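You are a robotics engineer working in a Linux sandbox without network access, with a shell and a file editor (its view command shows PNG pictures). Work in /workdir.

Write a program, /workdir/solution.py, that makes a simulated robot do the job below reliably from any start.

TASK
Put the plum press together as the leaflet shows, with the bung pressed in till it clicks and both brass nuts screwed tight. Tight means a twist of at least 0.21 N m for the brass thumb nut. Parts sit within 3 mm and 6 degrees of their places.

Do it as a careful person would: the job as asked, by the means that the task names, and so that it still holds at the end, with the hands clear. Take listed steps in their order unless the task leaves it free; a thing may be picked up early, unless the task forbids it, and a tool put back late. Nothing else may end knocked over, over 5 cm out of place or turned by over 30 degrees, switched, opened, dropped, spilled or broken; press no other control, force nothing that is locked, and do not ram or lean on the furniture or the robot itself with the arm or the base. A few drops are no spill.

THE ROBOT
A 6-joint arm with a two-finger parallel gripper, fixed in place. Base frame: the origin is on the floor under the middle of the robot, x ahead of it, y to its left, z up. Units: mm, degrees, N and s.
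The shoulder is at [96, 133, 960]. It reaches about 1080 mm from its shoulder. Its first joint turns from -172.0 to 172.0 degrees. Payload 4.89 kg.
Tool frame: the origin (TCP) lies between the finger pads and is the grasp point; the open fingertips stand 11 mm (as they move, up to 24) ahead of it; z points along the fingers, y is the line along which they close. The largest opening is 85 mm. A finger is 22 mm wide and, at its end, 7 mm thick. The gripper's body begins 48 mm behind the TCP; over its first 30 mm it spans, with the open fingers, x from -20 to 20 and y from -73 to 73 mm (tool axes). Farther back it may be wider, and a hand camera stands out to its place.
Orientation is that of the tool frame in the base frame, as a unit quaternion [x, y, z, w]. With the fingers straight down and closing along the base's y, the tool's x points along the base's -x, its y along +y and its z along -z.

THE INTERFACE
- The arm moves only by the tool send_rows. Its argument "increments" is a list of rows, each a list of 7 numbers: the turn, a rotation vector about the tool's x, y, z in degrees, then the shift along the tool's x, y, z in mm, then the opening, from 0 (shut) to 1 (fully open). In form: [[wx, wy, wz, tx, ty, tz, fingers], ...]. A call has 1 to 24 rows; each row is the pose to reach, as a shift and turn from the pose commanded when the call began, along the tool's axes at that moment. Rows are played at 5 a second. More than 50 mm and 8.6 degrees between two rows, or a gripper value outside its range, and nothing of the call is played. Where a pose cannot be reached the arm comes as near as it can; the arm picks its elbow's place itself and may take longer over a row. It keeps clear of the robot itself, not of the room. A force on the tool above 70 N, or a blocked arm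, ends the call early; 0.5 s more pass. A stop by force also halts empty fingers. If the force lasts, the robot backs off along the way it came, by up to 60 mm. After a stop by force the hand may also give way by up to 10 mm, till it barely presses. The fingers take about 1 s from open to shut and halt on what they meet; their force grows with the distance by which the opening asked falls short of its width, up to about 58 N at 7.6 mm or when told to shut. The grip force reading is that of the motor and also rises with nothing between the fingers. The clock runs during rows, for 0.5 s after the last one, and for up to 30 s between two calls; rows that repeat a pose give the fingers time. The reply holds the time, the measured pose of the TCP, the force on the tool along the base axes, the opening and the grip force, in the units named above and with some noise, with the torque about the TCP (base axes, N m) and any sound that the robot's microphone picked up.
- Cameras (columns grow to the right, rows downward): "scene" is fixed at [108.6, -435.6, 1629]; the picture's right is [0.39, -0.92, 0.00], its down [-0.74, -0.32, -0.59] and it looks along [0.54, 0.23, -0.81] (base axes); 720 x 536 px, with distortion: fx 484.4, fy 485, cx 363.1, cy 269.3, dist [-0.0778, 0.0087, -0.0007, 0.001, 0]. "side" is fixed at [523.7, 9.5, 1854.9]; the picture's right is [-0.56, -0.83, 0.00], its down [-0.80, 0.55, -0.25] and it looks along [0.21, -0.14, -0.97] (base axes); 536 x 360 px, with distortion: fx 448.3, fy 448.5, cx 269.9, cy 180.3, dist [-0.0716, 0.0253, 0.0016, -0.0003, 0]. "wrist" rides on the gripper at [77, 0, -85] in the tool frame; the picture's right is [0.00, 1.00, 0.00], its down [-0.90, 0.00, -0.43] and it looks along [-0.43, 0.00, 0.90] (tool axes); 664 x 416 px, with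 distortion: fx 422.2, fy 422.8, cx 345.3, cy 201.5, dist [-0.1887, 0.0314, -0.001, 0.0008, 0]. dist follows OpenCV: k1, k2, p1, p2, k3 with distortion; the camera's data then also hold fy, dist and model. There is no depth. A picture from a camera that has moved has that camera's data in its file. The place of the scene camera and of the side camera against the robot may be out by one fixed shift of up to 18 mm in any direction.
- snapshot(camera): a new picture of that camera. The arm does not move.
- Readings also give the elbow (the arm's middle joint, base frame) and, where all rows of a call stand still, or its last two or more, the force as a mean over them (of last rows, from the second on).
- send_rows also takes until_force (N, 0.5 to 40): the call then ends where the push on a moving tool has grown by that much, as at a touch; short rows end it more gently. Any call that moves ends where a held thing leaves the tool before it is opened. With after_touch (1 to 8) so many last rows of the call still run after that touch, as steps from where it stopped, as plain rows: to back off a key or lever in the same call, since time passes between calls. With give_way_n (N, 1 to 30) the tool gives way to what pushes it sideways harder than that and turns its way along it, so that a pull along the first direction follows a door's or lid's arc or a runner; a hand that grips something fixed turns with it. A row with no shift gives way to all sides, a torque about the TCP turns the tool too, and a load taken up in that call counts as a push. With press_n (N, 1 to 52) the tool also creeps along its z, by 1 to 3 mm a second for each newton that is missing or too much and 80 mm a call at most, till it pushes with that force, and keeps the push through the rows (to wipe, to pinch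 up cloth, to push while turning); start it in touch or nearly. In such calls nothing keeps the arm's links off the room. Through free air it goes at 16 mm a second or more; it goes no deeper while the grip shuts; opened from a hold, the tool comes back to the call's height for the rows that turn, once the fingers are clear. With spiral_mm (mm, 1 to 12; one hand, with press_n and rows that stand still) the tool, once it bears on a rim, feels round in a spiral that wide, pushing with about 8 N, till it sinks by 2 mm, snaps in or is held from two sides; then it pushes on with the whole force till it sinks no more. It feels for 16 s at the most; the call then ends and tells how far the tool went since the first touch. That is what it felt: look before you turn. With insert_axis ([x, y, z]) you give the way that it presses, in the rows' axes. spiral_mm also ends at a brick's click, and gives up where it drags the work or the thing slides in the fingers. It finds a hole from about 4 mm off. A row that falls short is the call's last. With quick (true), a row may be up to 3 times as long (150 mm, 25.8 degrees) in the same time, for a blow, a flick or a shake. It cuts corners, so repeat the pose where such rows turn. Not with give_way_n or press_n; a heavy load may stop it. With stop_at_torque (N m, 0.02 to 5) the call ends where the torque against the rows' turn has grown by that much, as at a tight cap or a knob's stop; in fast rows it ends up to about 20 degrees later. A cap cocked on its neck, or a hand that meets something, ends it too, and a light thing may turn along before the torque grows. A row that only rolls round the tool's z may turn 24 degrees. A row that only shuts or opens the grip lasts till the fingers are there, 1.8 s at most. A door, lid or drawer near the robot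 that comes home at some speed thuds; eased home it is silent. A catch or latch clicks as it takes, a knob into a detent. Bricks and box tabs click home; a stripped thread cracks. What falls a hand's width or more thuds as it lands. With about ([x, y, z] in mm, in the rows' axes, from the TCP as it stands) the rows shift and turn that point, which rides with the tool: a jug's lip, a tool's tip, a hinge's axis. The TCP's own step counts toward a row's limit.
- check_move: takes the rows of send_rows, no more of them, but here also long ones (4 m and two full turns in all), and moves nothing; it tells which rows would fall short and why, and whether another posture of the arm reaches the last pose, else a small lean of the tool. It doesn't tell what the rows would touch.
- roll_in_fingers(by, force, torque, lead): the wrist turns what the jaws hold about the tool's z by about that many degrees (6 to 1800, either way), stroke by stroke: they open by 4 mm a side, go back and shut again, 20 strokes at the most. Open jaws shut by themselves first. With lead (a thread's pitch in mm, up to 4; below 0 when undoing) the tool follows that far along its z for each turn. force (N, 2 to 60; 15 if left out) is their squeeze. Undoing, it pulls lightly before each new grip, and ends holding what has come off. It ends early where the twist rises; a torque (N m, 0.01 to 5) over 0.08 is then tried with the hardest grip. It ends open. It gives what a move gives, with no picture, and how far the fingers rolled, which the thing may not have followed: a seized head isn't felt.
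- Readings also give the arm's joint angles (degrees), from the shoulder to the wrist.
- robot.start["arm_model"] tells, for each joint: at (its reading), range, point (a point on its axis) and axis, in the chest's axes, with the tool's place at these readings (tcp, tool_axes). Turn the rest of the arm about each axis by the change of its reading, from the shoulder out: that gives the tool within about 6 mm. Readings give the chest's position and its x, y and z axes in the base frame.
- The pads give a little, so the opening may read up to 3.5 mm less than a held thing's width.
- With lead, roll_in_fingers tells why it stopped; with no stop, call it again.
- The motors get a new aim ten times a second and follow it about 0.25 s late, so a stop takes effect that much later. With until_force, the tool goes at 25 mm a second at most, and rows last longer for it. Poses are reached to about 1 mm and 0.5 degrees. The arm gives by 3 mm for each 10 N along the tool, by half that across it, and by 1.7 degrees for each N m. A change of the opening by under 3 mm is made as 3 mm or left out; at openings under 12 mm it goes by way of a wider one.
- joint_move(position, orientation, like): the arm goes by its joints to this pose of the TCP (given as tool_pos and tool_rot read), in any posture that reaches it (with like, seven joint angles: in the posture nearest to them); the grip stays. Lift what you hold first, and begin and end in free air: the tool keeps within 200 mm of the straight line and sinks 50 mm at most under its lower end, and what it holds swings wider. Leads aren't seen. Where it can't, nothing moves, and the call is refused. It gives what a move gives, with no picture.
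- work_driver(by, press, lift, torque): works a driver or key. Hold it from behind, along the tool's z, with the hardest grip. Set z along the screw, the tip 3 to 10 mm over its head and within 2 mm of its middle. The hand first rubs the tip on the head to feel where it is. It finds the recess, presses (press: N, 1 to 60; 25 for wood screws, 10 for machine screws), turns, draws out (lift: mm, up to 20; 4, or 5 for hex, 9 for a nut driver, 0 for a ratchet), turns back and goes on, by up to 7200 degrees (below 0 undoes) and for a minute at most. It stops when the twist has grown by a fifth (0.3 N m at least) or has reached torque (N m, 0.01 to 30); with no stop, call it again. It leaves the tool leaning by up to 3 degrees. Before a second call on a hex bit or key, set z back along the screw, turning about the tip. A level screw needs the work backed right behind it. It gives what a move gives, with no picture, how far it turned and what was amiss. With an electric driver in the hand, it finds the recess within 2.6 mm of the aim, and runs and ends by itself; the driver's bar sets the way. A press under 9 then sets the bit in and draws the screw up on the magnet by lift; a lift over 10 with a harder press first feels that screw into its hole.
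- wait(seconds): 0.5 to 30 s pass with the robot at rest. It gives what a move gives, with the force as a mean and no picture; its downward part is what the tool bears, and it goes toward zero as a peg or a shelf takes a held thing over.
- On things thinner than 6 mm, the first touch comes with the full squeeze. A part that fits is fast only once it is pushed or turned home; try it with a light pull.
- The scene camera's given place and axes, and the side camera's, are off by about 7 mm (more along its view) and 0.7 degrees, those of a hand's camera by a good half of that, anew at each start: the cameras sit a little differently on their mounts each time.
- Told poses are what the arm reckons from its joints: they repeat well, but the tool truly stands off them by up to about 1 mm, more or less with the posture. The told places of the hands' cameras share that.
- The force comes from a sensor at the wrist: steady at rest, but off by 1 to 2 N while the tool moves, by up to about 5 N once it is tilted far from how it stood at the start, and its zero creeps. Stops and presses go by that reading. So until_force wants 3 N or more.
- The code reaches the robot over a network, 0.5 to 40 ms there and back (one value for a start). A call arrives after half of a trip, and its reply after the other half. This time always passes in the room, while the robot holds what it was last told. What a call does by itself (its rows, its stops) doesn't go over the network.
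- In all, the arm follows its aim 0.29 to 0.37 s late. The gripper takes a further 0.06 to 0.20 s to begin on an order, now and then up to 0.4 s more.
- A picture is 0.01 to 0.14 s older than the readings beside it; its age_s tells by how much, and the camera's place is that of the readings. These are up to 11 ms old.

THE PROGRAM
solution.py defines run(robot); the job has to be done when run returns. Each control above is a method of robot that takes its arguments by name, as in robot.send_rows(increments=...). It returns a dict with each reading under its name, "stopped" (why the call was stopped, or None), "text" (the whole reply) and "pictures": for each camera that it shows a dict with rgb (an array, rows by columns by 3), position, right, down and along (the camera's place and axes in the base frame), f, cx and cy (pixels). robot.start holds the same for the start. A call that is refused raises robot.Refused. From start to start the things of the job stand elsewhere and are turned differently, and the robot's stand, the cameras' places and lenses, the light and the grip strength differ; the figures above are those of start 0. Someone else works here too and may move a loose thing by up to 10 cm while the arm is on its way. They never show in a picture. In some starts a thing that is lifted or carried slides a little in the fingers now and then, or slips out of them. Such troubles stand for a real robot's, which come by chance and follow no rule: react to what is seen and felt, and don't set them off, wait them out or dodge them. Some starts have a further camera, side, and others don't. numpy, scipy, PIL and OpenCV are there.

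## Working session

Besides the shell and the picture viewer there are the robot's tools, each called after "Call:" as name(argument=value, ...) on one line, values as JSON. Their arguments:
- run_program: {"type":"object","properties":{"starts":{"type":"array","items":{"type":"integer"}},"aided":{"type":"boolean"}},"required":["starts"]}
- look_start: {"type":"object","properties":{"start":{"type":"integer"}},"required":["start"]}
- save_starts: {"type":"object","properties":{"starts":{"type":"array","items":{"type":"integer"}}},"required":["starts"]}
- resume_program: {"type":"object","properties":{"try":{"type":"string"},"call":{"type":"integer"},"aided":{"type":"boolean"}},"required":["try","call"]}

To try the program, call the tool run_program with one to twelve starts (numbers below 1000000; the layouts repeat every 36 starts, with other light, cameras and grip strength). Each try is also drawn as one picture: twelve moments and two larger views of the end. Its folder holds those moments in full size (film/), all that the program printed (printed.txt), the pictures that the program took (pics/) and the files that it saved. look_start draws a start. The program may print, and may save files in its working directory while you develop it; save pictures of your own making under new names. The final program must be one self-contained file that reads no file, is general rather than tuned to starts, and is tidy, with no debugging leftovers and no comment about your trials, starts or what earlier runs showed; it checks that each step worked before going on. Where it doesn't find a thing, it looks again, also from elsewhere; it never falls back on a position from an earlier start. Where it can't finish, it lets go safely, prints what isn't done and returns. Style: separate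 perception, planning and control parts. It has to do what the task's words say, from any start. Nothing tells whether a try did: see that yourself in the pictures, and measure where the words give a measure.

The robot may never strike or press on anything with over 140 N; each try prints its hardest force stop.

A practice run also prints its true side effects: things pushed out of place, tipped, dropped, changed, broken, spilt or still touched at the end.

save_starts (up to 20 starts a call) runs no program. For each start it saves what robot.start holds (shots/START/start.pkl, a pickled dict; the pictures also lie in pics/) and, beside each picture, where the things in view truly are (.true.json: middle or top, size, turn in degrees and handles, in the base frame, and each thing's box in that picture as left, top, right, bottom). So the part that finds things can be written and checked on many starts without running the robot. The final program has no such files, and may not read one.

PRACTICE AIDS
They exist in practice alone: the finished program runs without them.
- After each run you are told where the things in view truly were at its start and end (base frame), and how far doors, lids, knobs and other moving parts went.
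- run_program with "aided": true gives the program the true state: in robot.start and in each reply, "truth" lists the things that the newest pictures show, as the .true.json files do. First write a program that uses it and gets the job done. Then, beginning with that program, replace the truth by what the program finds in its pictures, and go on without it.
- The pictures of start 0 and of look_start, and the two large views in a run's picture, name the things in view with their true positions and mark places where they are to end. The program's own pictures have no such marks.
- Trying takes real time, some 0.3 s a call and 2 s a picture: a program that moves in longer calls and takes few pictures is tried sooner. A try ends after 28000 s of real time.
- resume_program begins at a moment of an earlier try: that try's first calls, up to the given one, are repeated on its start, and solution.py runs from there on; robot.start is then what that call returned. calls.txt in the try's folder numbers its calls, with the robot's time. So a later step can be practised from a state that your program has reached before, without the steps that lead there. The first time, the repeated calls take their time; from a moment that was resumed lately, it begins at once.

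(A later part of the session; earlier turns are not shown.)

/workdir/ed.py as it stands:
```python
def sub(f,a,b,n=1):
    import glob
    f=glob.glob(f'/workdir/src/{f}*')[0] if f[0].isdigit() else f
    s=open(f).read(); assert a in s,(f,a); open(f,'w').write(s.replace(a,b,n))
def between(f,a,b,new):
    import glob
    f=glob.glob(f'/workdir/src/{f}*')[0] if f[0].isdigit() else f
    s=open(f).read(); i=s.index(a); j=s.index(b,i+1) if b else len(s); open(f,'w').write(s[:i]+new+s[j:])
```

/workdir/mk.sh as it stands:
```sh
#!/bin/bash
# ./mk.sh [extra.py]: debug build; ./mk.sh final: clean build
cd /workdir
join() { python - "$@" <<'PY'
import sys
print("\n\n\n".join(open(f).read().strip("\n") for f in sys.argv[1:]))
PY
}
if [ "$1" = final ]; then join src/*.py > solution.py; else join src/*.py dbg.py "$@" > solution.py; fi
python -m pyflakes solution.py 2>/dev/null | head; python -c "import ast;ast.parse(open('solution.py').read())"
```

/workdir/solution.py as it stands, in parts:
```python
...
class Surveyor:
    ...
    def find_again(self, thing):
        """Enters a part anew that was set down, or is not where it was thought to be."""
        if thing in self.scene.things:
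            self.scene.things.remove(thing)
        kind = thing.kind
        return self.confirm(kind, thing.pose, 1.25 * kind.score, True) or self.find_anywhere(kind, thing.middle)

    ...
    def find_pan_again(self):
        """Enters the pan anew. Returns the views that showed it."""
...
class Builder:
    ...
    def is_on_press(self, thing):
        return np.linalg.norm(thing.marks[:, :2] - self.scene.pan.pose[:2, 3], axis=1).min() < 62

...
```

```bash
cd /workdir; cat src/80_work.py src/85_steps.py src/90_main.py
```

```text
# ======================================================================
# Control: taking parts up and setting them down
# ======================================================================

TOUCH, DRAG, SNAG, PUSH = 6.0, 8.0, 10.0, 14.0


class Porter:
    """Takes a part, carries it and lowers it to its target, checking by sight and touch as it goes."""

    def __init__(self, surveyor):
        self.surveyor, self.pilot, self.arm, self.scene = surveyor, surveyor.pilot, surveyor.arm, surveyor.scene

    def take(self, thing, move, just_seen):
        arm, away = self.arm, HOVER * move.taking.away
        self.pilot.travel(moved(thing.pose @ move.grasp, away), move.taking.opening)
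        found = self.scene.check(thing, [arm.look()])
        if found.count > 40:
            shifted = np.linalg.norm(apply(found.pose, thing.kind.shape.middle) - thing.middle)
            if found.score > thing.kind.score and shifted < 3:
                thing.pose = between(thing.pose, found.pose, 0.6)
            elif not just_seen:
                raise Setback(f"the {thing.kind.name} is not where it was")
        goal = thing.pose @ move.grasp
        arm.move(moved(goal, away))
        if not arm.feel(goal, TOUCH) or gap(arm.pose, goal)[0] < 1.5:
            off = untwist(inverse(arm.pose) @ goal)
            arm.grip(0)
            if -3.5 < arm.width - move.width < 3:
                self.pilot.hold = Hold(thing, shift(off[0], 0, off[2]) @ inverse(move.grasp), arm.width)
                return self.lift(goal, move)
            arm.grip(move.taking.opening)
        arm.move(moved(goal, away))
        raise Setback(f"the fingers missed the {thing.kind.name}")

    def lift(self, goal, move):
        """Lifts the part just grasped, and lets go of it again if it is caught."""
        arm, hold = self.arm, self.pilot.hold
        if not self.comes_up(goal, HOVER):
            self.pilot.hold = None
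            arm.grip(move.taking.opening)
            arm.move(moved(goal, HOVER * move.taking.away))
            raise Setback(f"the {hold.thing.kind.name} is caught")

    def comes_up(self, start, height):
        """Whether the held part can be lifted from this pose of the tool. If not, the hand goes back there."""
        caught = self.arm.feel(raised(start, height), SNAG, 5.0)
        self.pilot.check_hold()
        if caught:
            self.arm.play(leg(self.arm.aim, start, 4.0))
        return not caught

    def study(self, move):
        """Looks how the part sits in the fingers and where the pan stands. Returns the tool's pose at the target."""
        self.pilot.check_hold()
        hold, pan, view = self.pilot.hold, self.scene.pan, self.arm.look()
        kind, before = hold.thing.kind, pan.pose
        found = held_pose(kind, hold.pose, self.arm.width, view, self.scene.cover(view.tool[:3, 3], 0, hold.thing))
        if found.score > 0.6 * kind.score:
            hold.pose = found.pose
        hold.thing.pose = view.tool @ hold.pose
        if move.final:
            self.surveyor.follow_pan(view)
            move.target = pan.pose @ inverse(before) @ move.target
        distance, angle = gap(inverse(hold.pose), move.grasp)
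        if distance > 3 or angle > 5 or gap(pan.pose, before)[0] > 5:
            raise Setback(f"the {kind.name} has slid in the fingers, or the pan has moved")
        return move.target @ inverse(hold.pose)

    def height_over(self, target):
        """How far the held part's middle is above where it is to be."""
        hold = self.pilot.hold
        return float(apply(self.arm.pose @ hold.pose - target, hold.thing.kind.shape.middle)[2])

    def bring(self, move):
        """Carries the part over its target and lowers it till it bears there, or is held fast."""
        arm, hold = self.arm, self.pilot.hold
        kind = hold.thing.kind
        high = max(HOVER, self.pilot.room().rise_over(apply(move.target, kind.shape.sketch)) + 15)
        socketed = any(np.linalg.norm(apply(move.target - T, kind.shape.middle)) < 2 for T in self.scene.sockets(kind))
        low = 8 + (kind.depth if socketed or move.final else 0)
        goal = move.target @ inverse(hold.pose)
        self.pilot.travel(within_reach(raised(goal, high)))
        goal = self.study(move)
        try:
            for spiral in (0, 3, 5):
                arm.move(raised(goal, self.height_over(move.target)))
                if arm.feel(raised(goal, low), TOUCH, 5.0):
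                    break
                goal = self.study(move)
                arm.move(raised(goal, low))
                arm.feel(raised(goal, -3), TOUCH)
                if self.work_in(move.target, spiral):
                    return
                arm.ease()
                if not self.comes_up(arm.aim, max(low - self.height_over(move.target), 8)):
                    return
            raise Setback(f"the {kind.name} does not go down to its place")
        except Setback:
            self.pilot.rise(raised(goal, high)[2, 3] - arm.aim[2, 3])
            raise

    def work_in(self, target, spiral):
        """Feels for the way in if the part bears on a rim, and pushes if it is caught. Returns whether it is down."""
        arm, kind = self.arm, self.pilot.hold.thing.kind

        def is_caught():
            return kind.proud < self.height_over(target) < kind.depth - 3

        if spiral and self.height_over(target) > max(kind.proud, kind.depth - 3):
            arm.press(10, rows=3, spiral_mm=spiral)
        if is_caught():
            arm.feel(raised(arm.aim, -self.height_over(target) - 6), PUSH)
        if is_caught():
            arm.press(10, rows=3, spiral_mm=2)
        self.pilot.check_hold()
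        return self.height_over(target) < kind.proud

    def let_go(self, move):
        arm, hold = self.arm, self.pilot.hold
        arm.ease()
        hold.thing.pose, self.pilot.hold = move.target if move.final else move.outcome, None
        arm.grip(move.leaving.opening)
        arm.move(moved(arm.aim, HOVER * move.leaving.away), step=12)

    def touch(self, tool):
        """Lowers the shut fingertips to this pose. Returns whether they met something."""
        self.pilot.travel(raised(tool, HOVER), 0)
        return self.arm.feel(raised(tool, -7), TOUCH)

    def drag(self, thing, tool, way):
        """Slides a part along with the shut fingertips pressed on it."""
        arm = self.arm
        if self.touch(tool) and gap(arm.pose, tool)[0] < 8:
            arm.press(DRAG)
            start = arm.pose
            arm.feel(moved(arm.aim, way), PUSH)
            thing.pose = moved(thing.pose, (arm.pose - start)[:3, 3])
        self.pilot.rise(HOVER)

    def put_aside(self):
        """Sets the held part down as it is: on a free spot, or else right below."""
        arm, hold = self.arm, self.pilot.hold
        for spot in free_spots(self.scene, self.pilot.room(), hold.thing, arm.pose @ hold.pose):
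            with suppress(Setback):
                target = standing_on(hold.thing.kind.shape, spot, arm.pose @ hold.pose)
                self.pilot.travel(raised(target @ inverse(hold.pose), HOVER))
                break
        arm.feel(raised(arm.aim, TABLE - arm.aim[2, 3]), TOUCH)
        arm.ease()
        hold.thing.pose, self.pilot.hold = arm.pose @ hold.pose, None
        arm.grip(hold.width + 10)
        self.pilot.rise(HOVER)
# ======================================================================
# Control: the steps of the leaflet
# ======================================================================

STEPS = (Bung, Stave, Hoop, Piston, Yoke, Nut, Handle)
CLICKS = ("snap", "click")
TRIES_PER_PART, TRIES_IN_ALL = 36, 260
NUT_GRIP, NUT_CLEAR, NUT_TWIST, NUT_TURNS = 24.0, 38.0, 0.45, 11


class Builder:
    """Puts the press together.

    doubted is a part that has to be looked for, and seen the one that has just been found. shaken tells that
    the press has to be looked over. tries and shunned tell what was tried since the last part was fitted.
    """

    def __init__(self, porter):
        self.porter, self.surveyor, self.pilot = porter, porter.surveyor, porter.pilot
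        self.arm, self.scene = porter.arm, porter.scene
        self.doubted, self.seen, self.shaken = None, None, False
        self.tries, self.shunned = 0, []

    def undone(self):
        return [kind for kind in STEPS if not self.scene.all(Pan) or self.scene.open_places(kind)]

    def assemble(self):
        for _ in range(TRIES_IN_ALL):
            if not (self.undone() or self.shaken):
                return
            if self.tries == TRIES_PER_PART:
                break
            self.tries += 1
            try:
                self.advance()
            except Setback as setback:
                print(f"Setback: {setback}.")
                self.shaken |= self.pilot.note_loss()
                self.seen = None
        raise DeadEnd("the work makes no headway")

    def advance(self):
        """Does what is most urgent."""
        if self.pilot.hold:
            self.go_on(self.pilot.hold)
        elif self.doubted:
            self.look_again(self.doubted)
        elif any(self.move_on(thing, direct=False) for thing in self.strays()):
            return
        elif self.shaken:
            self.shaken = not self.surveyor.review_press()
        elif not any(self.move_on(thing, direct=True) for thing in self.waiting()):
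            self.doubted = self.waiting()[0]
            raise Setback(f"there is no way to move the {self.doubted.kind.name}")

    def is_due(self, kind):
        return not self.shaken and kind in self.undone()[:1]

    def loose(self, *kinds):
        return [thing for thing in self.scene.all(*kinds) if not thing.fitted]

    def is_on_press(self, thing):
        return np.linalg.norm(thing.marks[:, :2] - self.scene.pan.pose[:2, 3], axis=1).min() < 62

    def strays(self):
        """The loose parts that lie on the press out of their turn, the highest first."""
        strays = [thing for thing in self.loose(*STEPS) if not self.is_due(thing.kind) and self.is_on_press(thing)]
        return sorted(strays, key=lambda thing: -thing.middle[2])

    def waiting(self):
        """The loose parts of the step that is due: first those on the press or fallen over, then the farthest."""
        return sorted(self.loose(self.undone()[0]), reverse=True, key=lambda thing: (
            self.is_on_press(thing), 10 < tilt_of(thing.pose) < 170, np.linalg.norm(thing.middle - SHOULDER)))

    def look_again(self, thing):
        """Finds a part that was set down or lost; it may have come to lie in an open place."""
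        self.seen, self.doubted = self.surveyor.find_again(thing), None
        if any(agree(thing.kind, self.seen.pose, T) for T in self.scene.open_places(thing.kind)):
            self.accept(self.seen)

    def move_on(self, thing, direct):
        """Brings a part nearer to its place, or makes room round it, or drags it. Returns whether there was a way."""
        if move := plan_move(self.scene, thing, self.shunned, direct):
            self.carry(thing, move)
        elif clearing := plan_clearing(self.scene, thing):
            self.carry(*clearing)
        elif drag := plan_drag(self.scene, thing, self.shunned):
            self.doubted = thing
            self.shunned.append(drag[0])
            self.porter.drag(thing, *drag)
        else:
            return False
        return True

    def carry(self, thing, move):
        self.doubted, thing.fitted = thing, False
        self.shunned.append(thing.pose @ move.grasp)
        self.porter.take(thing, move, thing is self.seen)
        self.put(thing, move)

    def go_on(self, hold):
        """Plans anew for a part that is still in the hand after a setback, in the end to take it anew."""
        hold.setbacks += 1
        direct, held = hold.setbacks < 3 and self.is_due(hold.thing.kind), (inverse(hold.pose), hold.width)
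        if hold.setbacks < 5 and (move := plan_move(self.scene, hold.thing, (), direct, held)):
            self.put(hold.thing, move)
        else:
            self.porter.put_aside()

    def put(self, thing, move):
        self.porter.bring(move)
        if thing.kind is Bung and move.final:
            self.press_bung(thing, move)
        else:
            self.porter.let_go(move)
        if move.final and self.surveyor.is_seated(thing):
            self.accept(thing)

    def accept(self, thing):
        """Goes on from a part that is seen in its place."""
        thing.fitted, self.doubted = True, None
        self.tries, self.shunned = 0, []
        if thing.kind is Nut:
            self.screw_down(thing)
        self.shaken |= not self.undone()

    def press_bung(self, bung, move):
        """Starts the held bung in its hole, lets go, and presses on its top till it clicks."""
        clicked = self.start_bung(move.target)
        self.porter.let_go(move)
        if not clicked:
            clicked = self.porter.touch(plan_push(self.scene, bung)) and self.clicks((20, 30, 38, 45, 52))
            self.pilot.rise(HOVER)
        if not clicked:
            raise Setback("the bung did not click")

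    def start_bung(self, target):
        """Pushes the held bung in till it holds, feeling for the hole if need be. Returns whether it has clicked."""
        touched = self.porter.height_over(target)
        for spiral in (0, 6):
            if spiral:
                self.arm.press(10, rows=3, spiral_mm=spiral)
            if self.arm.heard(*CLICKS) or self.clicks((10, 20)):
                return True
            if self.porter.height_over(target) < max(touched - 1.8, BUNG_PROUD - 2.5):
                return False
        self.pilot.rise(HOVER)
        raise Setback("the bung does not go into its hole")

    def clicks(self, forces):
        """Presses down with one force after the other. Returns as soon as there is a click."""
        for force in forces:
            self.arm.press(force)
            if self.arm.heard(*CLICKS):
                return True
        return False

    def screw_down(self, nut):
        """Screws the nut tight, and sees that it has come down on the yoke."""
        for _ in range(3):
            home = np.append(nut.middle[:2], TABLE + NUT_HOME)
            try:
                self.turn_home(nut, plan_stroke(home))
            except Setback as setback:
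                print(f"Setback: {setback}.")
                self.arm.grip(NUT_CLEAR)
                self.pilot.rise(HOVER)
            else:
                nut.pose = pose(home, nut.pose[:3, :3])
                self.pilot.rise(HOVER)
                if self.surveyor.is_seated(nut):
                    return
            self.surveyor.find_pan_again()
            self.surveyor.measure_height(nut)
        nut.fitted = False
        raise DeadEnd("a nut could not be screwed tight")

    def turn_home(self, nut, stroke):
        """Turns the nut stroke by stroke, following its thread, till it is tight."""
        arm, start = self.arm, -stroke.span / 2

        def tool(angle):
            return stroke.tool(max(height - NUT_PITCH * (angle - start) / 360, -0.5), angle)

        height = nut.middle[2] - stroke.home[2]
        self.pilot.travel(within_reach(raised(tool(start), HOVER)), NUT_CLEAR)
        arm.move(raised(tool(start), 25))
        if arm.feel(tool(start), TOUCH):
            raise Setback("the fingers do not get round the nut")
        for _ in range(int(NUT_TURNS * 360 / stroke.span)):
            zero = arm.twist
            arm.grip(NUT_GRIP)
            poses = [tool(angle) for angle in steps(start, -start, 8 if height < 2.6 else stroke.fast_step)]
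            tight = not arm.play_all(poses, stop_at_torque=0.15) and self.tighten(stroke, zero)
            angle = stroke.angle_of(arm.aim)
            height = max(height - NUT_PITCH * (angle - start) / 360, -0.5)
            arm.grip(NUT_CLEAR)
            if tight:
                return
            arm.play_all([stroke.tool(height, back) for back in (angle, *steps(angle, start, stroke.fast_step))])
        raise Setback("the nut does not get tight")

    def tighten(self, stroke, zero):
        """Turns on in small steps with the hardest grip. Returns whether the twist rose to that of a tight nut."""
        arm = self.arm
        arm.grip(0)
        for _ in range(14):
            arm.play([stroke.turned(arm.aim, 2)] * 2)
            if arm.twist - zero > NUT_TWIST:
                arm.rest()
                if arm.twist - zero > NUT_TWIST - 0.08:
                    return True
        return False

    def withdraw(self):
        """Leaves nothing in the hand, and takes it clear of the work."""
        self.pilot.note_loss()
        with suppress(Setback):
            if self.pilot.hold:
                self.porter.put_aside()
            self.pilot.rise(120)
def run(robot):
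    surveyor = Surveyor(Pilot(Arm(robot), Scene()))
    builder = Builder(Porter(surveyor))
    try:
        surveyor.survey()
        builder.assemble()
    except (Setback, DeadEnd) as trouble:
        print(f"Stopped: {trouble}. Not done: {', '.join(kind.name for kind in builder.undone())}.")
    builder.withdraw()
```

```bash
cd /workdir; cat src/75_survey.py; cat src/40_scene.py
```

```text
# ======================================================================
# Control: looking for things
# ======================================================================


def ring_of_marks(centre, radius):
    return at_height(circle(radius, 12) + centre[:2], TABLE + 20)


def overview(target):
    """A tool pose high over the table, with the target in view."""
    return within_reach(looking_at([*target[:2], TABLE + 40], bearing(target[:2] - SHOULDER[:2]), 68, 600))


class Surveyor:
    """Finds the things and enters them in the scene."""

    def __init__(self, pilot):
        self.pilot, self.arm, self.scene = pilot, pilot.arm, pilot.scene

    def survey(self):
        views = self.calibrate(self.find_pan())
        for kind in (Rack, Tray):
            self.find_board(kind, views)
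        self.arm.table_tone = self.scene.table_tone(views)
        self.find_leaflet(views)
        missing, wide = [], {}
        for board in self.scene.all(Rack, Tray):
            wide[board] = self.pilot.look_round(ring_of_marks(board.middle, 150), 470, 4)
            missing += self.enter_load(board, views + wide[board])
        for board, seen in wide.items():
            missing += [kind for kind in LOOSE_PARTS[board.kind] if not self.seek(kind, seen, board.middle, 270)]
        for kind in missing:
            self.find_anywhere(kind)

    def find_pan(self):
        """Finds the pan roughly, starting where the fixed cameras suggest. Returns the view that showed it."""
        pictures = self.arm.robot.start["pictures"]
        hints = [found.pose[:3, 3] for name in pictures if name != "wrist" for found in
                 self.scene.candidates(Pan, [View(pictures[name])], disc(SHOULDER, 1000, 14), 14, keep=4)[:1]]
        for target in hints + [SHOULDER + 650 * heading(yaw) for yaw in (0, -35, 35, -70, 70)]:
            for view in self.pilot.look_from([overview(target)]):
                for found in self.scene.candidates(Pan, [view], disc(target, 350, 6), 6)[:1]:
                    if found.score > Pan.score:
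                        self.scene.add(Pan, found.pose)
                        return view
        raise Setback("the pan is not to be seen")

    def calibrate(self, first):
        """Views the pan from all round, to learn its pose and how the camera sits on the hand."""
        pan, views = self.scene.pan, [first]
        target, ahead = apply(pan.pose, (0, 0, 40)), bearing(pan.middle - SHOULDER)
        rounds = (((-75, 62, 320), (0, 42, 340), (75, 62, 320), (0, 85, 300)), ((-40, 75, 300), (40, 50, 340)))
        for sights, score in zip(rounds, (1.7 * Pan.score, 1.3 * Pan.score)):
            views += self.pilot.look_from([within_reach(looking_at(target, ahead + yaw, pitch, distance))
                                           for yaw, pitch, distance in sights])
            found, mount = Fit(on_table(pan.pose), 0, 0), CAMERA_MOUNT
            for widest in (24, 14, 6):
                found, mount = calibrate(PAN, found.pose, views, mount, np.geomspace(widest, 1.5, 14))
            if found.score > score and len(views) > 3:
                pan.pose, self.arm.mount = found.pose, mount
                return views
        raise Setback("the pan's pictures do not agree")

    def find_board(self, kind, views):
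        for yaw in (90, -90, 0, 180, None):
            found = self.scene.loaded_board(kind, views)
            if found.score > kind.score:
                self.scene.add(kind, found.pose)
                return
            if yaw is not None:
                ahead = bearing(self.scene.pan.middle - SHOULDER)
                views += self.pilot.look_from([overview(self.scene.pan.middle + 250 * heading(ahead + yaw))])
        raise Setback(f"the {kind.name} is not to be seen")

    def find_leaflet(self, views):
        """The leaflet stands beyond the kit, and is in the hand's way there."""
        pan, (rack, tray) = self.scene.pan, self.scene.all(Rack, Tray)
        beyond = unit(np.cross(UP, rack.middle - tray.middle))
        beyond *= np.sign(beyond @ (pan.middle - SHOULDER))
        for yaw in (0, 35, -35):
            target = pan.pose[:3, 3] + 200 * heading(bearing(beyond) + yaw) + 100 * UP
            views += self.pilot.look_from([within_reach(looking_at(target, bearing(beyond) + yaw / 2, 50, 640))])
            spots = disc(pan.middle + 250 * beyond, 300, 13)
            for found in self.scene.candidates(Leaflet, views, spots[self.scene.ground(spots) == TABLE], 13)[:1]:
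                if found.score > Leaflet.score:
                    self.scene.add(Leaflet, on_table(found.pose))
                    return

    def enter_load(self, board, views):
        """Enters what stands in its place on the board. Returns the kinds that do not."""
        load = BOARD_LOADS[board.kind]
        shape = join([board.kind.shape] + [kind.shape.at(T) for kind, T in load])
        board.pose = fit(shape, board.pose, views, (5, 5, 0, 0, 0, 3), reaches=(6, 4, 2, 1.5), spacing=5).pose
        parts = [self.scene.add(kind, board.pose @ T) for kind, T in load]
        for part in parts:
            found = self.scene.check(part, views, (1.5, 1.5, 0.3, 1, 1, 2))
            part.pose = found.pose
            if found.score < part.kind.score:
                self.scene.things.remove(part)
        return [part.kind for part in parts if part not in self.scene.things]

    def seek(self, kind, views, centre, radius, fallen=False):
        """Searches the views for a part, and has a close look at the likeliest places."""
        scene, step, tried = self.scene, 5 if kind.shape.radius < 30 else 7, []
        guesses = scene.hollows(kind, centre, radius) if fallen else scene.sockets(kind)
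        for found in scene.candidates(kind, views, disc(centre, radius, step), step, guesses, 24, fallen):
            place = apply(found.pose, kind.shape.middle)
            if found.score < 0.4 * kind.score or len(tried) == 3:
                break
            if all(np.linalg.norm(place - other) > 25 for other in tried) and not scene.is_taken(kind, found.pose):
                tried.append(place)
                if thing := self.confirm(kind, found.pose, kind.score, fallen):
                    return thing
        return None

    def confirm(self, kind, guess, score, fallen):
        """Enters the part if close views show it near the guess."""
        scene, thing = self.scene, self.scene.add(kind, guess)
        views = self.look_at(thing)
        scene.things.remove(thing)
        guesses = [guess] + scene.hollows(kind, guess[:3, 3], 30) * fallen
        fits = scene.candidates(kind, views, disc(thing.middle, 13, 3.2), 3.2, guesses, 16, fallen)
        if fallen and not (fits and fits[0].score > 1.7 * kind.score):
            guesses = [found.pose for found in fits[:3]]
            fits = scene.candidates(kind, views, disc(thing.middle, 70, 5), 5, guesses, 16, fallen)
        for found in fits:
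            if min(found.score, found.merit / 0.7) > score and not scene.is_taken(kind, found.pose):
                return scene.add(kind, scene.settled(kind, found.pose))
        return None

    def find_anywhere(self, kind, last_seen=None):
        """Looks for a part round its last place, and then round the pan and the boards."""
        areas = [(thing.middle, 280) for thing in self.scene.all(Pan, Rack, Tray)]
        areas = ([] if last_seen is None else [(last_seen, 230)]) + areas
        eyes = [[] for _ in areas]
        for (centre, radius), seen_from in 3 * list(zip(areas, eyes)):
            views = self.pilot.look_round(ring_of_marks(centre, 0.6 * radius), 220 + radius, 4, seen_from=seen_from)
            seen_from += [view.eye for view in views]
            for board in self.scene.all(Rack, Tray):
                self.scene.follow_board(board, views)
            if thing := self.seek(kind, views, centre, radius, fallen=True):
                return thing
        raise DeadEnd(f"a {kind.name} is not to be seen")

    def find_again(self, thing):
        """Enters a part anew that was set down, or is not where it was thought to be."""
        if thing in self.scene.things:
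            self.scene.things.remove(thing)
        kind = thing.kind
        return self.confirm(kind, thing.pose, 1.25 * kind.score, True) or self.find_anywhere(kind, thing.middle)

    def review_press(self):
        """Whether the parts that nothing holds down are still in their places. The first that is not is entered."""
        views = self.find_pan_again()
        for kind, holder in ((Handle, None), (Yoke, Nut), (Hoop, None), (Stave, Hoop)):
            if not any(thing.fitted for thing in self.scene.all(holder)):
                for thing in self.scene.all(kind):
                    if thing.fitted and not self.shows(thing, views) and not self.shows(thing, self.look_at(thing)):
                        found = self.find_again(thing)
                        if not agree(kind, found.pose, thing.pose):
                            return False
                        found.pose, found.fitted = thing.pose, True
        return True

    def follow_pan(self, view):
        """Makes sure from a view that the pan stands where it did, and finds it anew if not."""
        scene, pan = self.scene, self.scene.pan
        found = scene.check_pan([view], pan.pose)
        distance, angle = gap(found.pose, pan.pose)
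        if found.score > Pan.score and distance < 2 and angle < 1.5:
            scene.move_pan(between(pan.pose, found.pose, 0.5))
        elif found.count > 100:
            self.find_pan_again()

    def find_pan_again(self):
        """Enters the pan anew. Returns the views that showed it."""
        scene, pan = self.scene, self.scene.pan
        views = self.pilot.look_round(ring_of_marks(pan.middle, 110), 420, 3, pan)
        found = scene.check_pan(views, pan.pose)
        if views and found.score < 1.4 * Pan.score:
            starts = search(scene.assembly(), disc(pan.middle, 130, 6), rotations(Pan, Pan.rests, 8), views,
                            lambda xy: np.full(np.shape(xy)[:-1], TABLE), 4, 8)
            found = max([found] + [scene.check_pan(views, T, (12, 9, 6, 4, 2.5, 1.5)) for T in starts],
                        key=lambda found: found.merit)
        if found.score < Pan.score:
            raise Setback("the pan is not to be seen")
        scene.move_pan(found.pose)
        return views

    def look_at(self, thing):
        return self.pilot.look_round(thing.marks, 170 + 1.6 * thing.kind.shape.radius, 3, thing)

    def measure_height(self, nut):
        """Enters how far down its post a nut has come."""
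        home = np.append(nut.middle[:2], TABLE + NUT_HOME)
        if views := self.look_at(nut):
            trials = (fit(NUT, raised(pose(home), height), views, (1, 1, 2, 0, 0, 0)) for height in steps(-3, 9, 3))
            nut.pose = max(trials, key=lambda found: found.merit).pose

    def shows(self, thing, views):
        """Whether the views show the part in the pose entered for it."""
        found = self.scene.check(thing, views, (1, 1, 1, 1.5, 1.5, 1.5))
        return found.count > 60 and found.score > thing.kind.score and agree(thing.kind, found.pose, thing.pose)

    def is_seated(self, thing):
        return self.shows(thing, [self.arm.look()]) or self.shows(thing, self.look_at(thing))
# ======================================================================
# Perception: the things on the table
# ======================================================================


PERCHES = (115, 250)


@dataclass(eq=False)
class Thing:
    kind: Kind
    pose: np.ndarray
    fitted: bool = False

    @property
    def middle(self):
        return apply(self.pose, self.kind.shape.middle)

    @property
    def marks(self):
        return apply(self.pose, self.kind.shape.feet)


def rotations(kind, lies, step):
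    """The kind's rotations at these attitudes, so close that its points move by about step mm between them."""
    found = []
    for pitch, roll in lies:
        R = turn(EY, pitch) @ turn(EX, roll)
        span = kind.period if pitch == roll == 0 else 360
        arm = kind.shape.radius * (1 if kind.period else np.sin(np.radians(pitch)))
        count = max(1, int(np.radians(span) * arm / step))
        found += [(turn(UP, span * k / count) @ R)[:3, :3] for k in range(count)]
    return found


def jolted(shape, T):
    """Poses a little way off T in every direction, to shake a fit out of a false match."""
    sizes = np.repeat([min(shape.radius / 4, 12), 7], 3)
    return [T @ pose(shape.middle) @ twist(step) @ pose(-shape.middle) for step in (*np.diag(sizes), *np.diag(-sizes))]


def on_table(T):
    return raised(T, TABLE - T[2, 3])


def ranked(fits):
    return sorted(fits, key=lambda found: -found.merit)


def agree(kind, A, B):
    """Whether two poses of a part are as good as the same."""
    if np.linalg.norm(apply(A - B, kind.shape.middle)) > 2.2:
        return False
    if kind.period:
        return any(gap(A, B @ L)[1] < 4.5 for L in likenesses(kind))
    return angle_between(A[:3, 2], B[:3, 2]) < 4.5


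def levelled(kind, T):
    """The same pose of a round thing, with its y axis level."""
    return T if kind.period or not 2 < tilt_of(T) < 178 else frame(T[:3, 3], T[:3, 2], -UP)


class Scene:
    """All that has been found, and the ground that it stands on."""

    def __init__(self, things=()):
        self.things = list(things)

    @property
    def pan(self):
        return self.all(Pan)[0]

    def all(self, *kinds):
        return [thing for thing in self.things if thing.kind in kinds]

    def add(self, kind, T):
        self.things.append(Thing(kind, levelled(kind, T)))
        return self.things[-1]

    def assembly(self):
        """The pan with what is fitted to it, in the pan's frame."""
        parts = [thing.kind.shape.at(inverse(self.pan.pose) @ thing.pose) for thing in self.things if thing.fitted]
        return join([PAN] + parts)

    def move_pan(self, T):
        motion, self.pan.pose = T @ inverse(self.pan.pose), T
        for thing in self.things:
            if thing.fitted:
                thing.pose = motion @ thing.pose

    def check_pan(self, views, guess, reaches=(9, 6, 4, 2.5)):
        others = [thing.kind.shape.at(thing.pose) for thing in self.things
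                  if not thing.fitted and thing.kind is not Pan]
        found = fit(self.assembly(), guess, views, (3, 3, 1, 0, 0, 2), join(others) if others else None, reaches, 4.0)
        return Fit(on_table(found.pose), found.score, found.count)

    def level(self, xy, inset=0.0):
        """The height of the table or the board at these points."""
        height = np.full(np.shape(xy)[:-1], TABLE)
        for board in self.all(Rack, Tray):
            local = (xy - board.pose[:2, 3]) @ board.pose[:2, :2]
            half = board.kind.shape.triangles.max(axis=(0, 1))[:2]
            height[np.all(np.abs(local) < half - inset, axis=-1)] = TABLE + BOARD_TOP
        return height

    def ground(self, xy):
        """The same, with the pan as something that a part may lie on."""
        height = self.level(xy)
        for pan, (radius, top) in product(self.all(Pan), ((70, SLOT_TOP), (36, SLOT_FLOOR))):
            height[np.linalg.norm(xy - pan.pose[:2, 3], axis=-1) < radius] = TABLE + top
        return height

    def table_tone(self, views):
        """The colour of the bare table round the pan."""
        spots = disc(self.pan.middle, 200, 10)
        spots = spots[(self.level(spots, -8) == TABLE) & (np.linalg.norm(spots - self.pan.middle[:2], axis=1) > 120)]
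        points = at_height(spots, TABLE)
        return np.nanmedian(np.concatenate([view.values_at(view.tones(), points) for view in views]), axis=0)

    def tops(self, ceiling):
        """Like ground, but with all things up to this height over the table as something to lie on."""
        def cells(xy):
            return tuple(np.moveaxis(np.clip(np.asarray(xy) / 4 + 400, 0, 799).astype(int), -1, 0))

        points = np.concatenate([apply(thing.pose, thing.kind.shape.cloud) for thing in self.all(Pan, Tray, *PLACES)])
        points, heights = points[points[:, 2] < TABLE + ceiling], np.zeros((800, 800), np.float32)
        np.maximum.at(heights, cells(points[:, :2]), points[:, 2])
        return lambda xy: np.maximum(heights[cells(xy)], self.level(xy))

    def sockets(self, kind):
        """The poses in which a part of the kind is held by a board."""
        return [board.pose @ T for holder, T in HOLDERS.get(kind, ()) for board in self.all(holder)]

    def open_places(self, kind):
        """The poses in the press that still wait for a part of the kind."""
        taken = [thing.middle for thing in self.all(kind) if thing.fitted]
        return [T for T in (self.pan.pose @ place for place in PLACES[kind])
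                if all(np.linalg.norm(apply(T, kind.shape.middle) - middle) > 14 for middle in taken)]

    def hollows(self, kind, centre, radius):
        """The sockets and open places near a point: a falling part may drop into one."""
        places = [raised(T, BUNG_PROUD * (kind is Bung)) for T in self.open_places(kind)]
        return [T for T in self.sockets(kind) + places if np.linalg.norm((T[:3, 3] - centre)[:2]) < radius]

    def is_socketed(self, kind, T):
        return any(np.linalg.norm((S[:3, 3] - apply(T, kind.shape.middle))[:2]) < 20 for S in self.sockets(kind))

    def is_sunk(self, kind, T):
        """Whether the pose lies deeper in the table or a board than a part can."""
        feet = apply(T, kind.shape.feet)
        return np.max((TABLE if self.is_socketed(kind, T) else self.level(feet[:, :2], 4.0)) - feet[:, 2]) > 2.5

    def settled(self, kind, T):
        """The pose right by this one in which the part rests on the table or a board by itself, if there is one."""
        middle, feet, tips = apply(T, kind.shape.middle), apply(T, kind.shape.feet), disc((0, 0), 4, 0.25)
        lifts = np.max(self.level(feet[:, :2]) - feet[:, 2] - np.radians(tips) @ (feet - middle)[:, :2].T, axis=1)
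        best = np.argmin(lifts + 0.03 * np.linalg.norm(tips, axis=1))
        if abs(lifts[best]) > 3 or np.linalg.norm(tips[best]) > 3.5:
            return T
        return pose(middle) @ twist([0, 0, lifts[best], tips[best, 1], -tips[best, 0], 0]) @ pose(-middle) @ T

    def cover(self, place, radius, but=None):
        """The shapes round a place that may hide what is there."""
        near = [thing.kind.shape.at(raised(thing.pose, -1.2)) for thing in self.things if thing is not but
                and np.linalg.norm((thing.middle - place)[:2]) < radius + thing.kind.shape.radius + 120]
        return join(near) if near else None

    def is_taken(self, kind, T):
        """Whether something else has been found in that very place."""
        points = apply(T, kind.shape.sketch)
        near = [apply(thing.pose, thing.kind.shape.cloud) for thing in self.things
                if np.linalg.norm(thing.middle - points.mean(axis=0)) < thing.kind.shape.radius + kind.shape.radius]
        near = np.concatenate([np.zeros((1, 3)), *near])
        near = near[near[:, 2] > self.level(near[:, :2]) + 2]
        return len(near) > 0 and np.mean(cKDTree(near, balanced_tree=False).query(points)[0] < 3) > 0.45

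    def likely_poses(self, kind, views, spots, ground, turns, step, keep):
        """Rough poses of the kind on the ground at those of the spots that have its colour, and the pictures' scale."""
        marks = np.column_stack([spots, ground(spots) + min(kind.shape.middle[2], 20) + 8])
        scale = np.mean([view.focal[0] / np.linalg.norm(view.eye - marks.mean(axis=0)) for view in views])
        halo = int(scale * min(0.5 * kind.shape.radius, 25))
        shown = np.array([view.tinted(kind.tint, marks, halo) for view in views])
        spots = spots[np.nansum(shown, axis=0) > 0.45 * np.isfinite(shown).sum(axis=0)]
        return search(kind.shape, spots, turns, views, ground, int(max(3, round(0.62 * step * scale))), keep), scale

    def candidates(self, kind, views, spots, step, guesses=(), keep=12, fallen=False):
        """Fits of the kind round the guesses and the spots, the best first. What has fallen may lie on anything."""
        if not views:
            return []
        if fallen:
            known = join(thing.kind.shape.at(thing.pose) for thing in self.things)
            views = [view.without_edges(known) for view in views]
        shape, lies = kind.shape, kind.rests + kind.falls * fallen
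        turns, lower = rotations(kind, lies, 1.3 * step), self.ground
        starts, scale = self.likely_poses(kind, views, spots, lower, turns, step, keep)
        for ground in map(self.tops, PERCHES * fallen):
            under = spots[:, None] + disc((0, 0), 0.8 * shape.radius, shape.radius / 5)
            perched = spots[np.max(ground(under) - lower(under), axis=1) > 6]
            if len(perched):
                starts += self.likely_poses(kind, views, perched, ground, turns, step, keep // 2)[0]
            lower = ground
        slack = (10, 10, 0, 0, 0, 10) if len(lies) == 1 else (5, 5, 5, 15, 15, 15 if kind.period else 0)
        tolerance = max(3, round(0.62 * step * scale))
        reaches = (2.5 * tolerance, 1.6 * tolerance, tolerance, 3, 2, max(1.5, scale))

        def fit_from(T):
            cover = self.cover(T[:3, 3], shape.radius)
            found = fit(shape, T, views, slack, cover, reaches, 3 + shape.radius / 80)
            if kind in (Nut, Bung):
                found.score *= 0.3 + colour_match(shape, kind.tint, found.pose, views, cover)
            if kind in (Stave, Piston):
                found.score *= min(colour_share(shape, kind.tint, found.pose, views, cover) / 0.65, 1)
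            if kind in PLACES and self.is_sunk(kind, found.pose):
                found.score *= 0.75
            return found

        fits = ranked(map(fit_from, [*guesses, *starts]))
        while fallen and fits and fits[0].score > 0.5 * kind.score:
            best = fits[0]
            fits = ranked([*fits, *map(fit_from, jolted(shape, best.pose))])
            if fits[0].merit < 1.05 * best.merit:
                break
        return fits

    def loaded_board(self, kind, views):
        """The best fit of a board, with what it carries, beside the pan."""
        spots = disc(self.pan.middle, 430, 13)
        for thing in self.all(Pan, Rack, Tray):
            spots = spots[np.linalg.norm(spots - thing.pose[:2, 3], axis=1) > (170 if thing.kind is Pan else 220)]
        shape = join([kind.shape] + [part.shape.at(T) for part, T in BOARD_LOADS[kind]])
        return max((fit(shape, found.pose @ turn(UP, yaw), views, (5, 5, 0, 0, 0, 3), reaches=(5, 3, 2, 1.5), spacing=5)
                    for found in self.candidates(kind, views, spots, 13)[:8]
                    for yaw in range(0, 360, kind.period)), key=lambda found: found.merit, default=Fit(None, 0, 0))

    def follow_board(self, board, views):
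        """If the views show a board to have moved, it is entered anew, with what rides on it."""
        kind, before = board.kind, board.pose
        known = self.check(board, views, (2, 2, 0, 0, 0, 1))
        if known.count < 300 or known.score > 1.4 * kind.score:
            return
        self.things.remove(board)
        fits = self.candidates(kind, views, disc(board.middle, 130, 8), 8)
        self.things.append(board)
        if fits and fits[0].score > max(kind.score, 1.3 * known.score):
            turned = yaw_of(inverse(before) @ fits[0].pose)
            board.pose = fits[0].pose @ turn(UP, wrap(turned, kind.period) - turned)
            half = kind.shape.triangles.max(axis=(0, 1))[:2]
            for thing in self.all(*PLACES):
                if not thing.fitted and np.all(np.abs(apply(inverse(before), thing.middle)[:2]) < half):
                    thing.pose = board.pose @ inverse(before) @ thing.pose

    def check(self, thing, views, slack=(2, 2, 0.2, 0.3, 0.3, 3), cover=None):
        """A fit of a known thing that may have slid a little."""
        covers = [shape for shape in (self.cover(thing.middle, thing.kind.shape.radius, thing), cover) if shape]
        return refit(thing.kind.shape, thing.pose, views, pose(thing.middle), slack, join(covers) if covers else None)


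def held_pose(kind, in_tool, width, view, cover):
    """A fit of a part between the fingers, in the tool frame: it may have slid on the pads, or swung between them."""
    pads = view.tool @ shift(z=finger_reach(width) - 8)
    T = inverse(pads) @ view.tool @ in_tool
    fits = []
    swings = [sign * angle for angle in (4, 9, 15, 23, 33, 45, 58, 72, 86) for sign in (-1, 1)]
    for swing, slide in [*product([0], (0, 4, 9, 14)), *product(swings, [0])]:
        start = pads @ turn(EY, swing) @ shift(z=slide) @ T
        fits.append(refit(kind.shape, start, [view], pads, (0.8, 0.3, 0.8, 0.8, 1.2, 1.2), cover, (14, 9, 6, 4, 3)))
    best = max(fits, key=lambda found: found.merit * (1.35 if found is fits[0] else 1))
    return Fit(inverse(view.tool) @ best.pose, best.score, best.count)
```

```bash
cd /workdir; cp -r src tmp/src_ctx9; python - <<'E'
from ed import *
sub('85','''        self.seen, self.doubted = self.surveyor.find_again(thing), None
''','''        self.seen, self.doubted = self.surveyor.find_again(thing), None
        if self.is_on_press(self.seen):
            self.surveyor.find_pan_again()
''')
E
./mk.sh final; awk 'length>120' solution.py; wc -l solution.py; grep -n "open(\|import \|truth\|print(" solution.py; diff -r src tmp/src_ctx9
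```

```text
2388 solution.py
3:from contextlib import suppress
4:from copy import copy
5:from dataclasses import dataclass
6:from functools import cached_property, lru_cache, reduce
7:from itertools import islice, product
9:import cv2
10:import numpy as np
11:from scipy.spatial import cKDTree
12:from scipy.spatial.transform import Rotation
1784:                print(f"A view is left out: {setback}.")
2191:                print(f"Setback: {setback}.")
2321:                print(f"Setback: {setback}.")
2387:        print(f"Stopped: {trouble}. Not done: {', '.join(kind.name for kind in builder.undone())}.")
diff -r src/85_steps.py tmp/src_ctx9/85_steps.py
78,79d77
<         if self.is_on_press(self.seen):
<             self.surveyor.find_pan_again()
```

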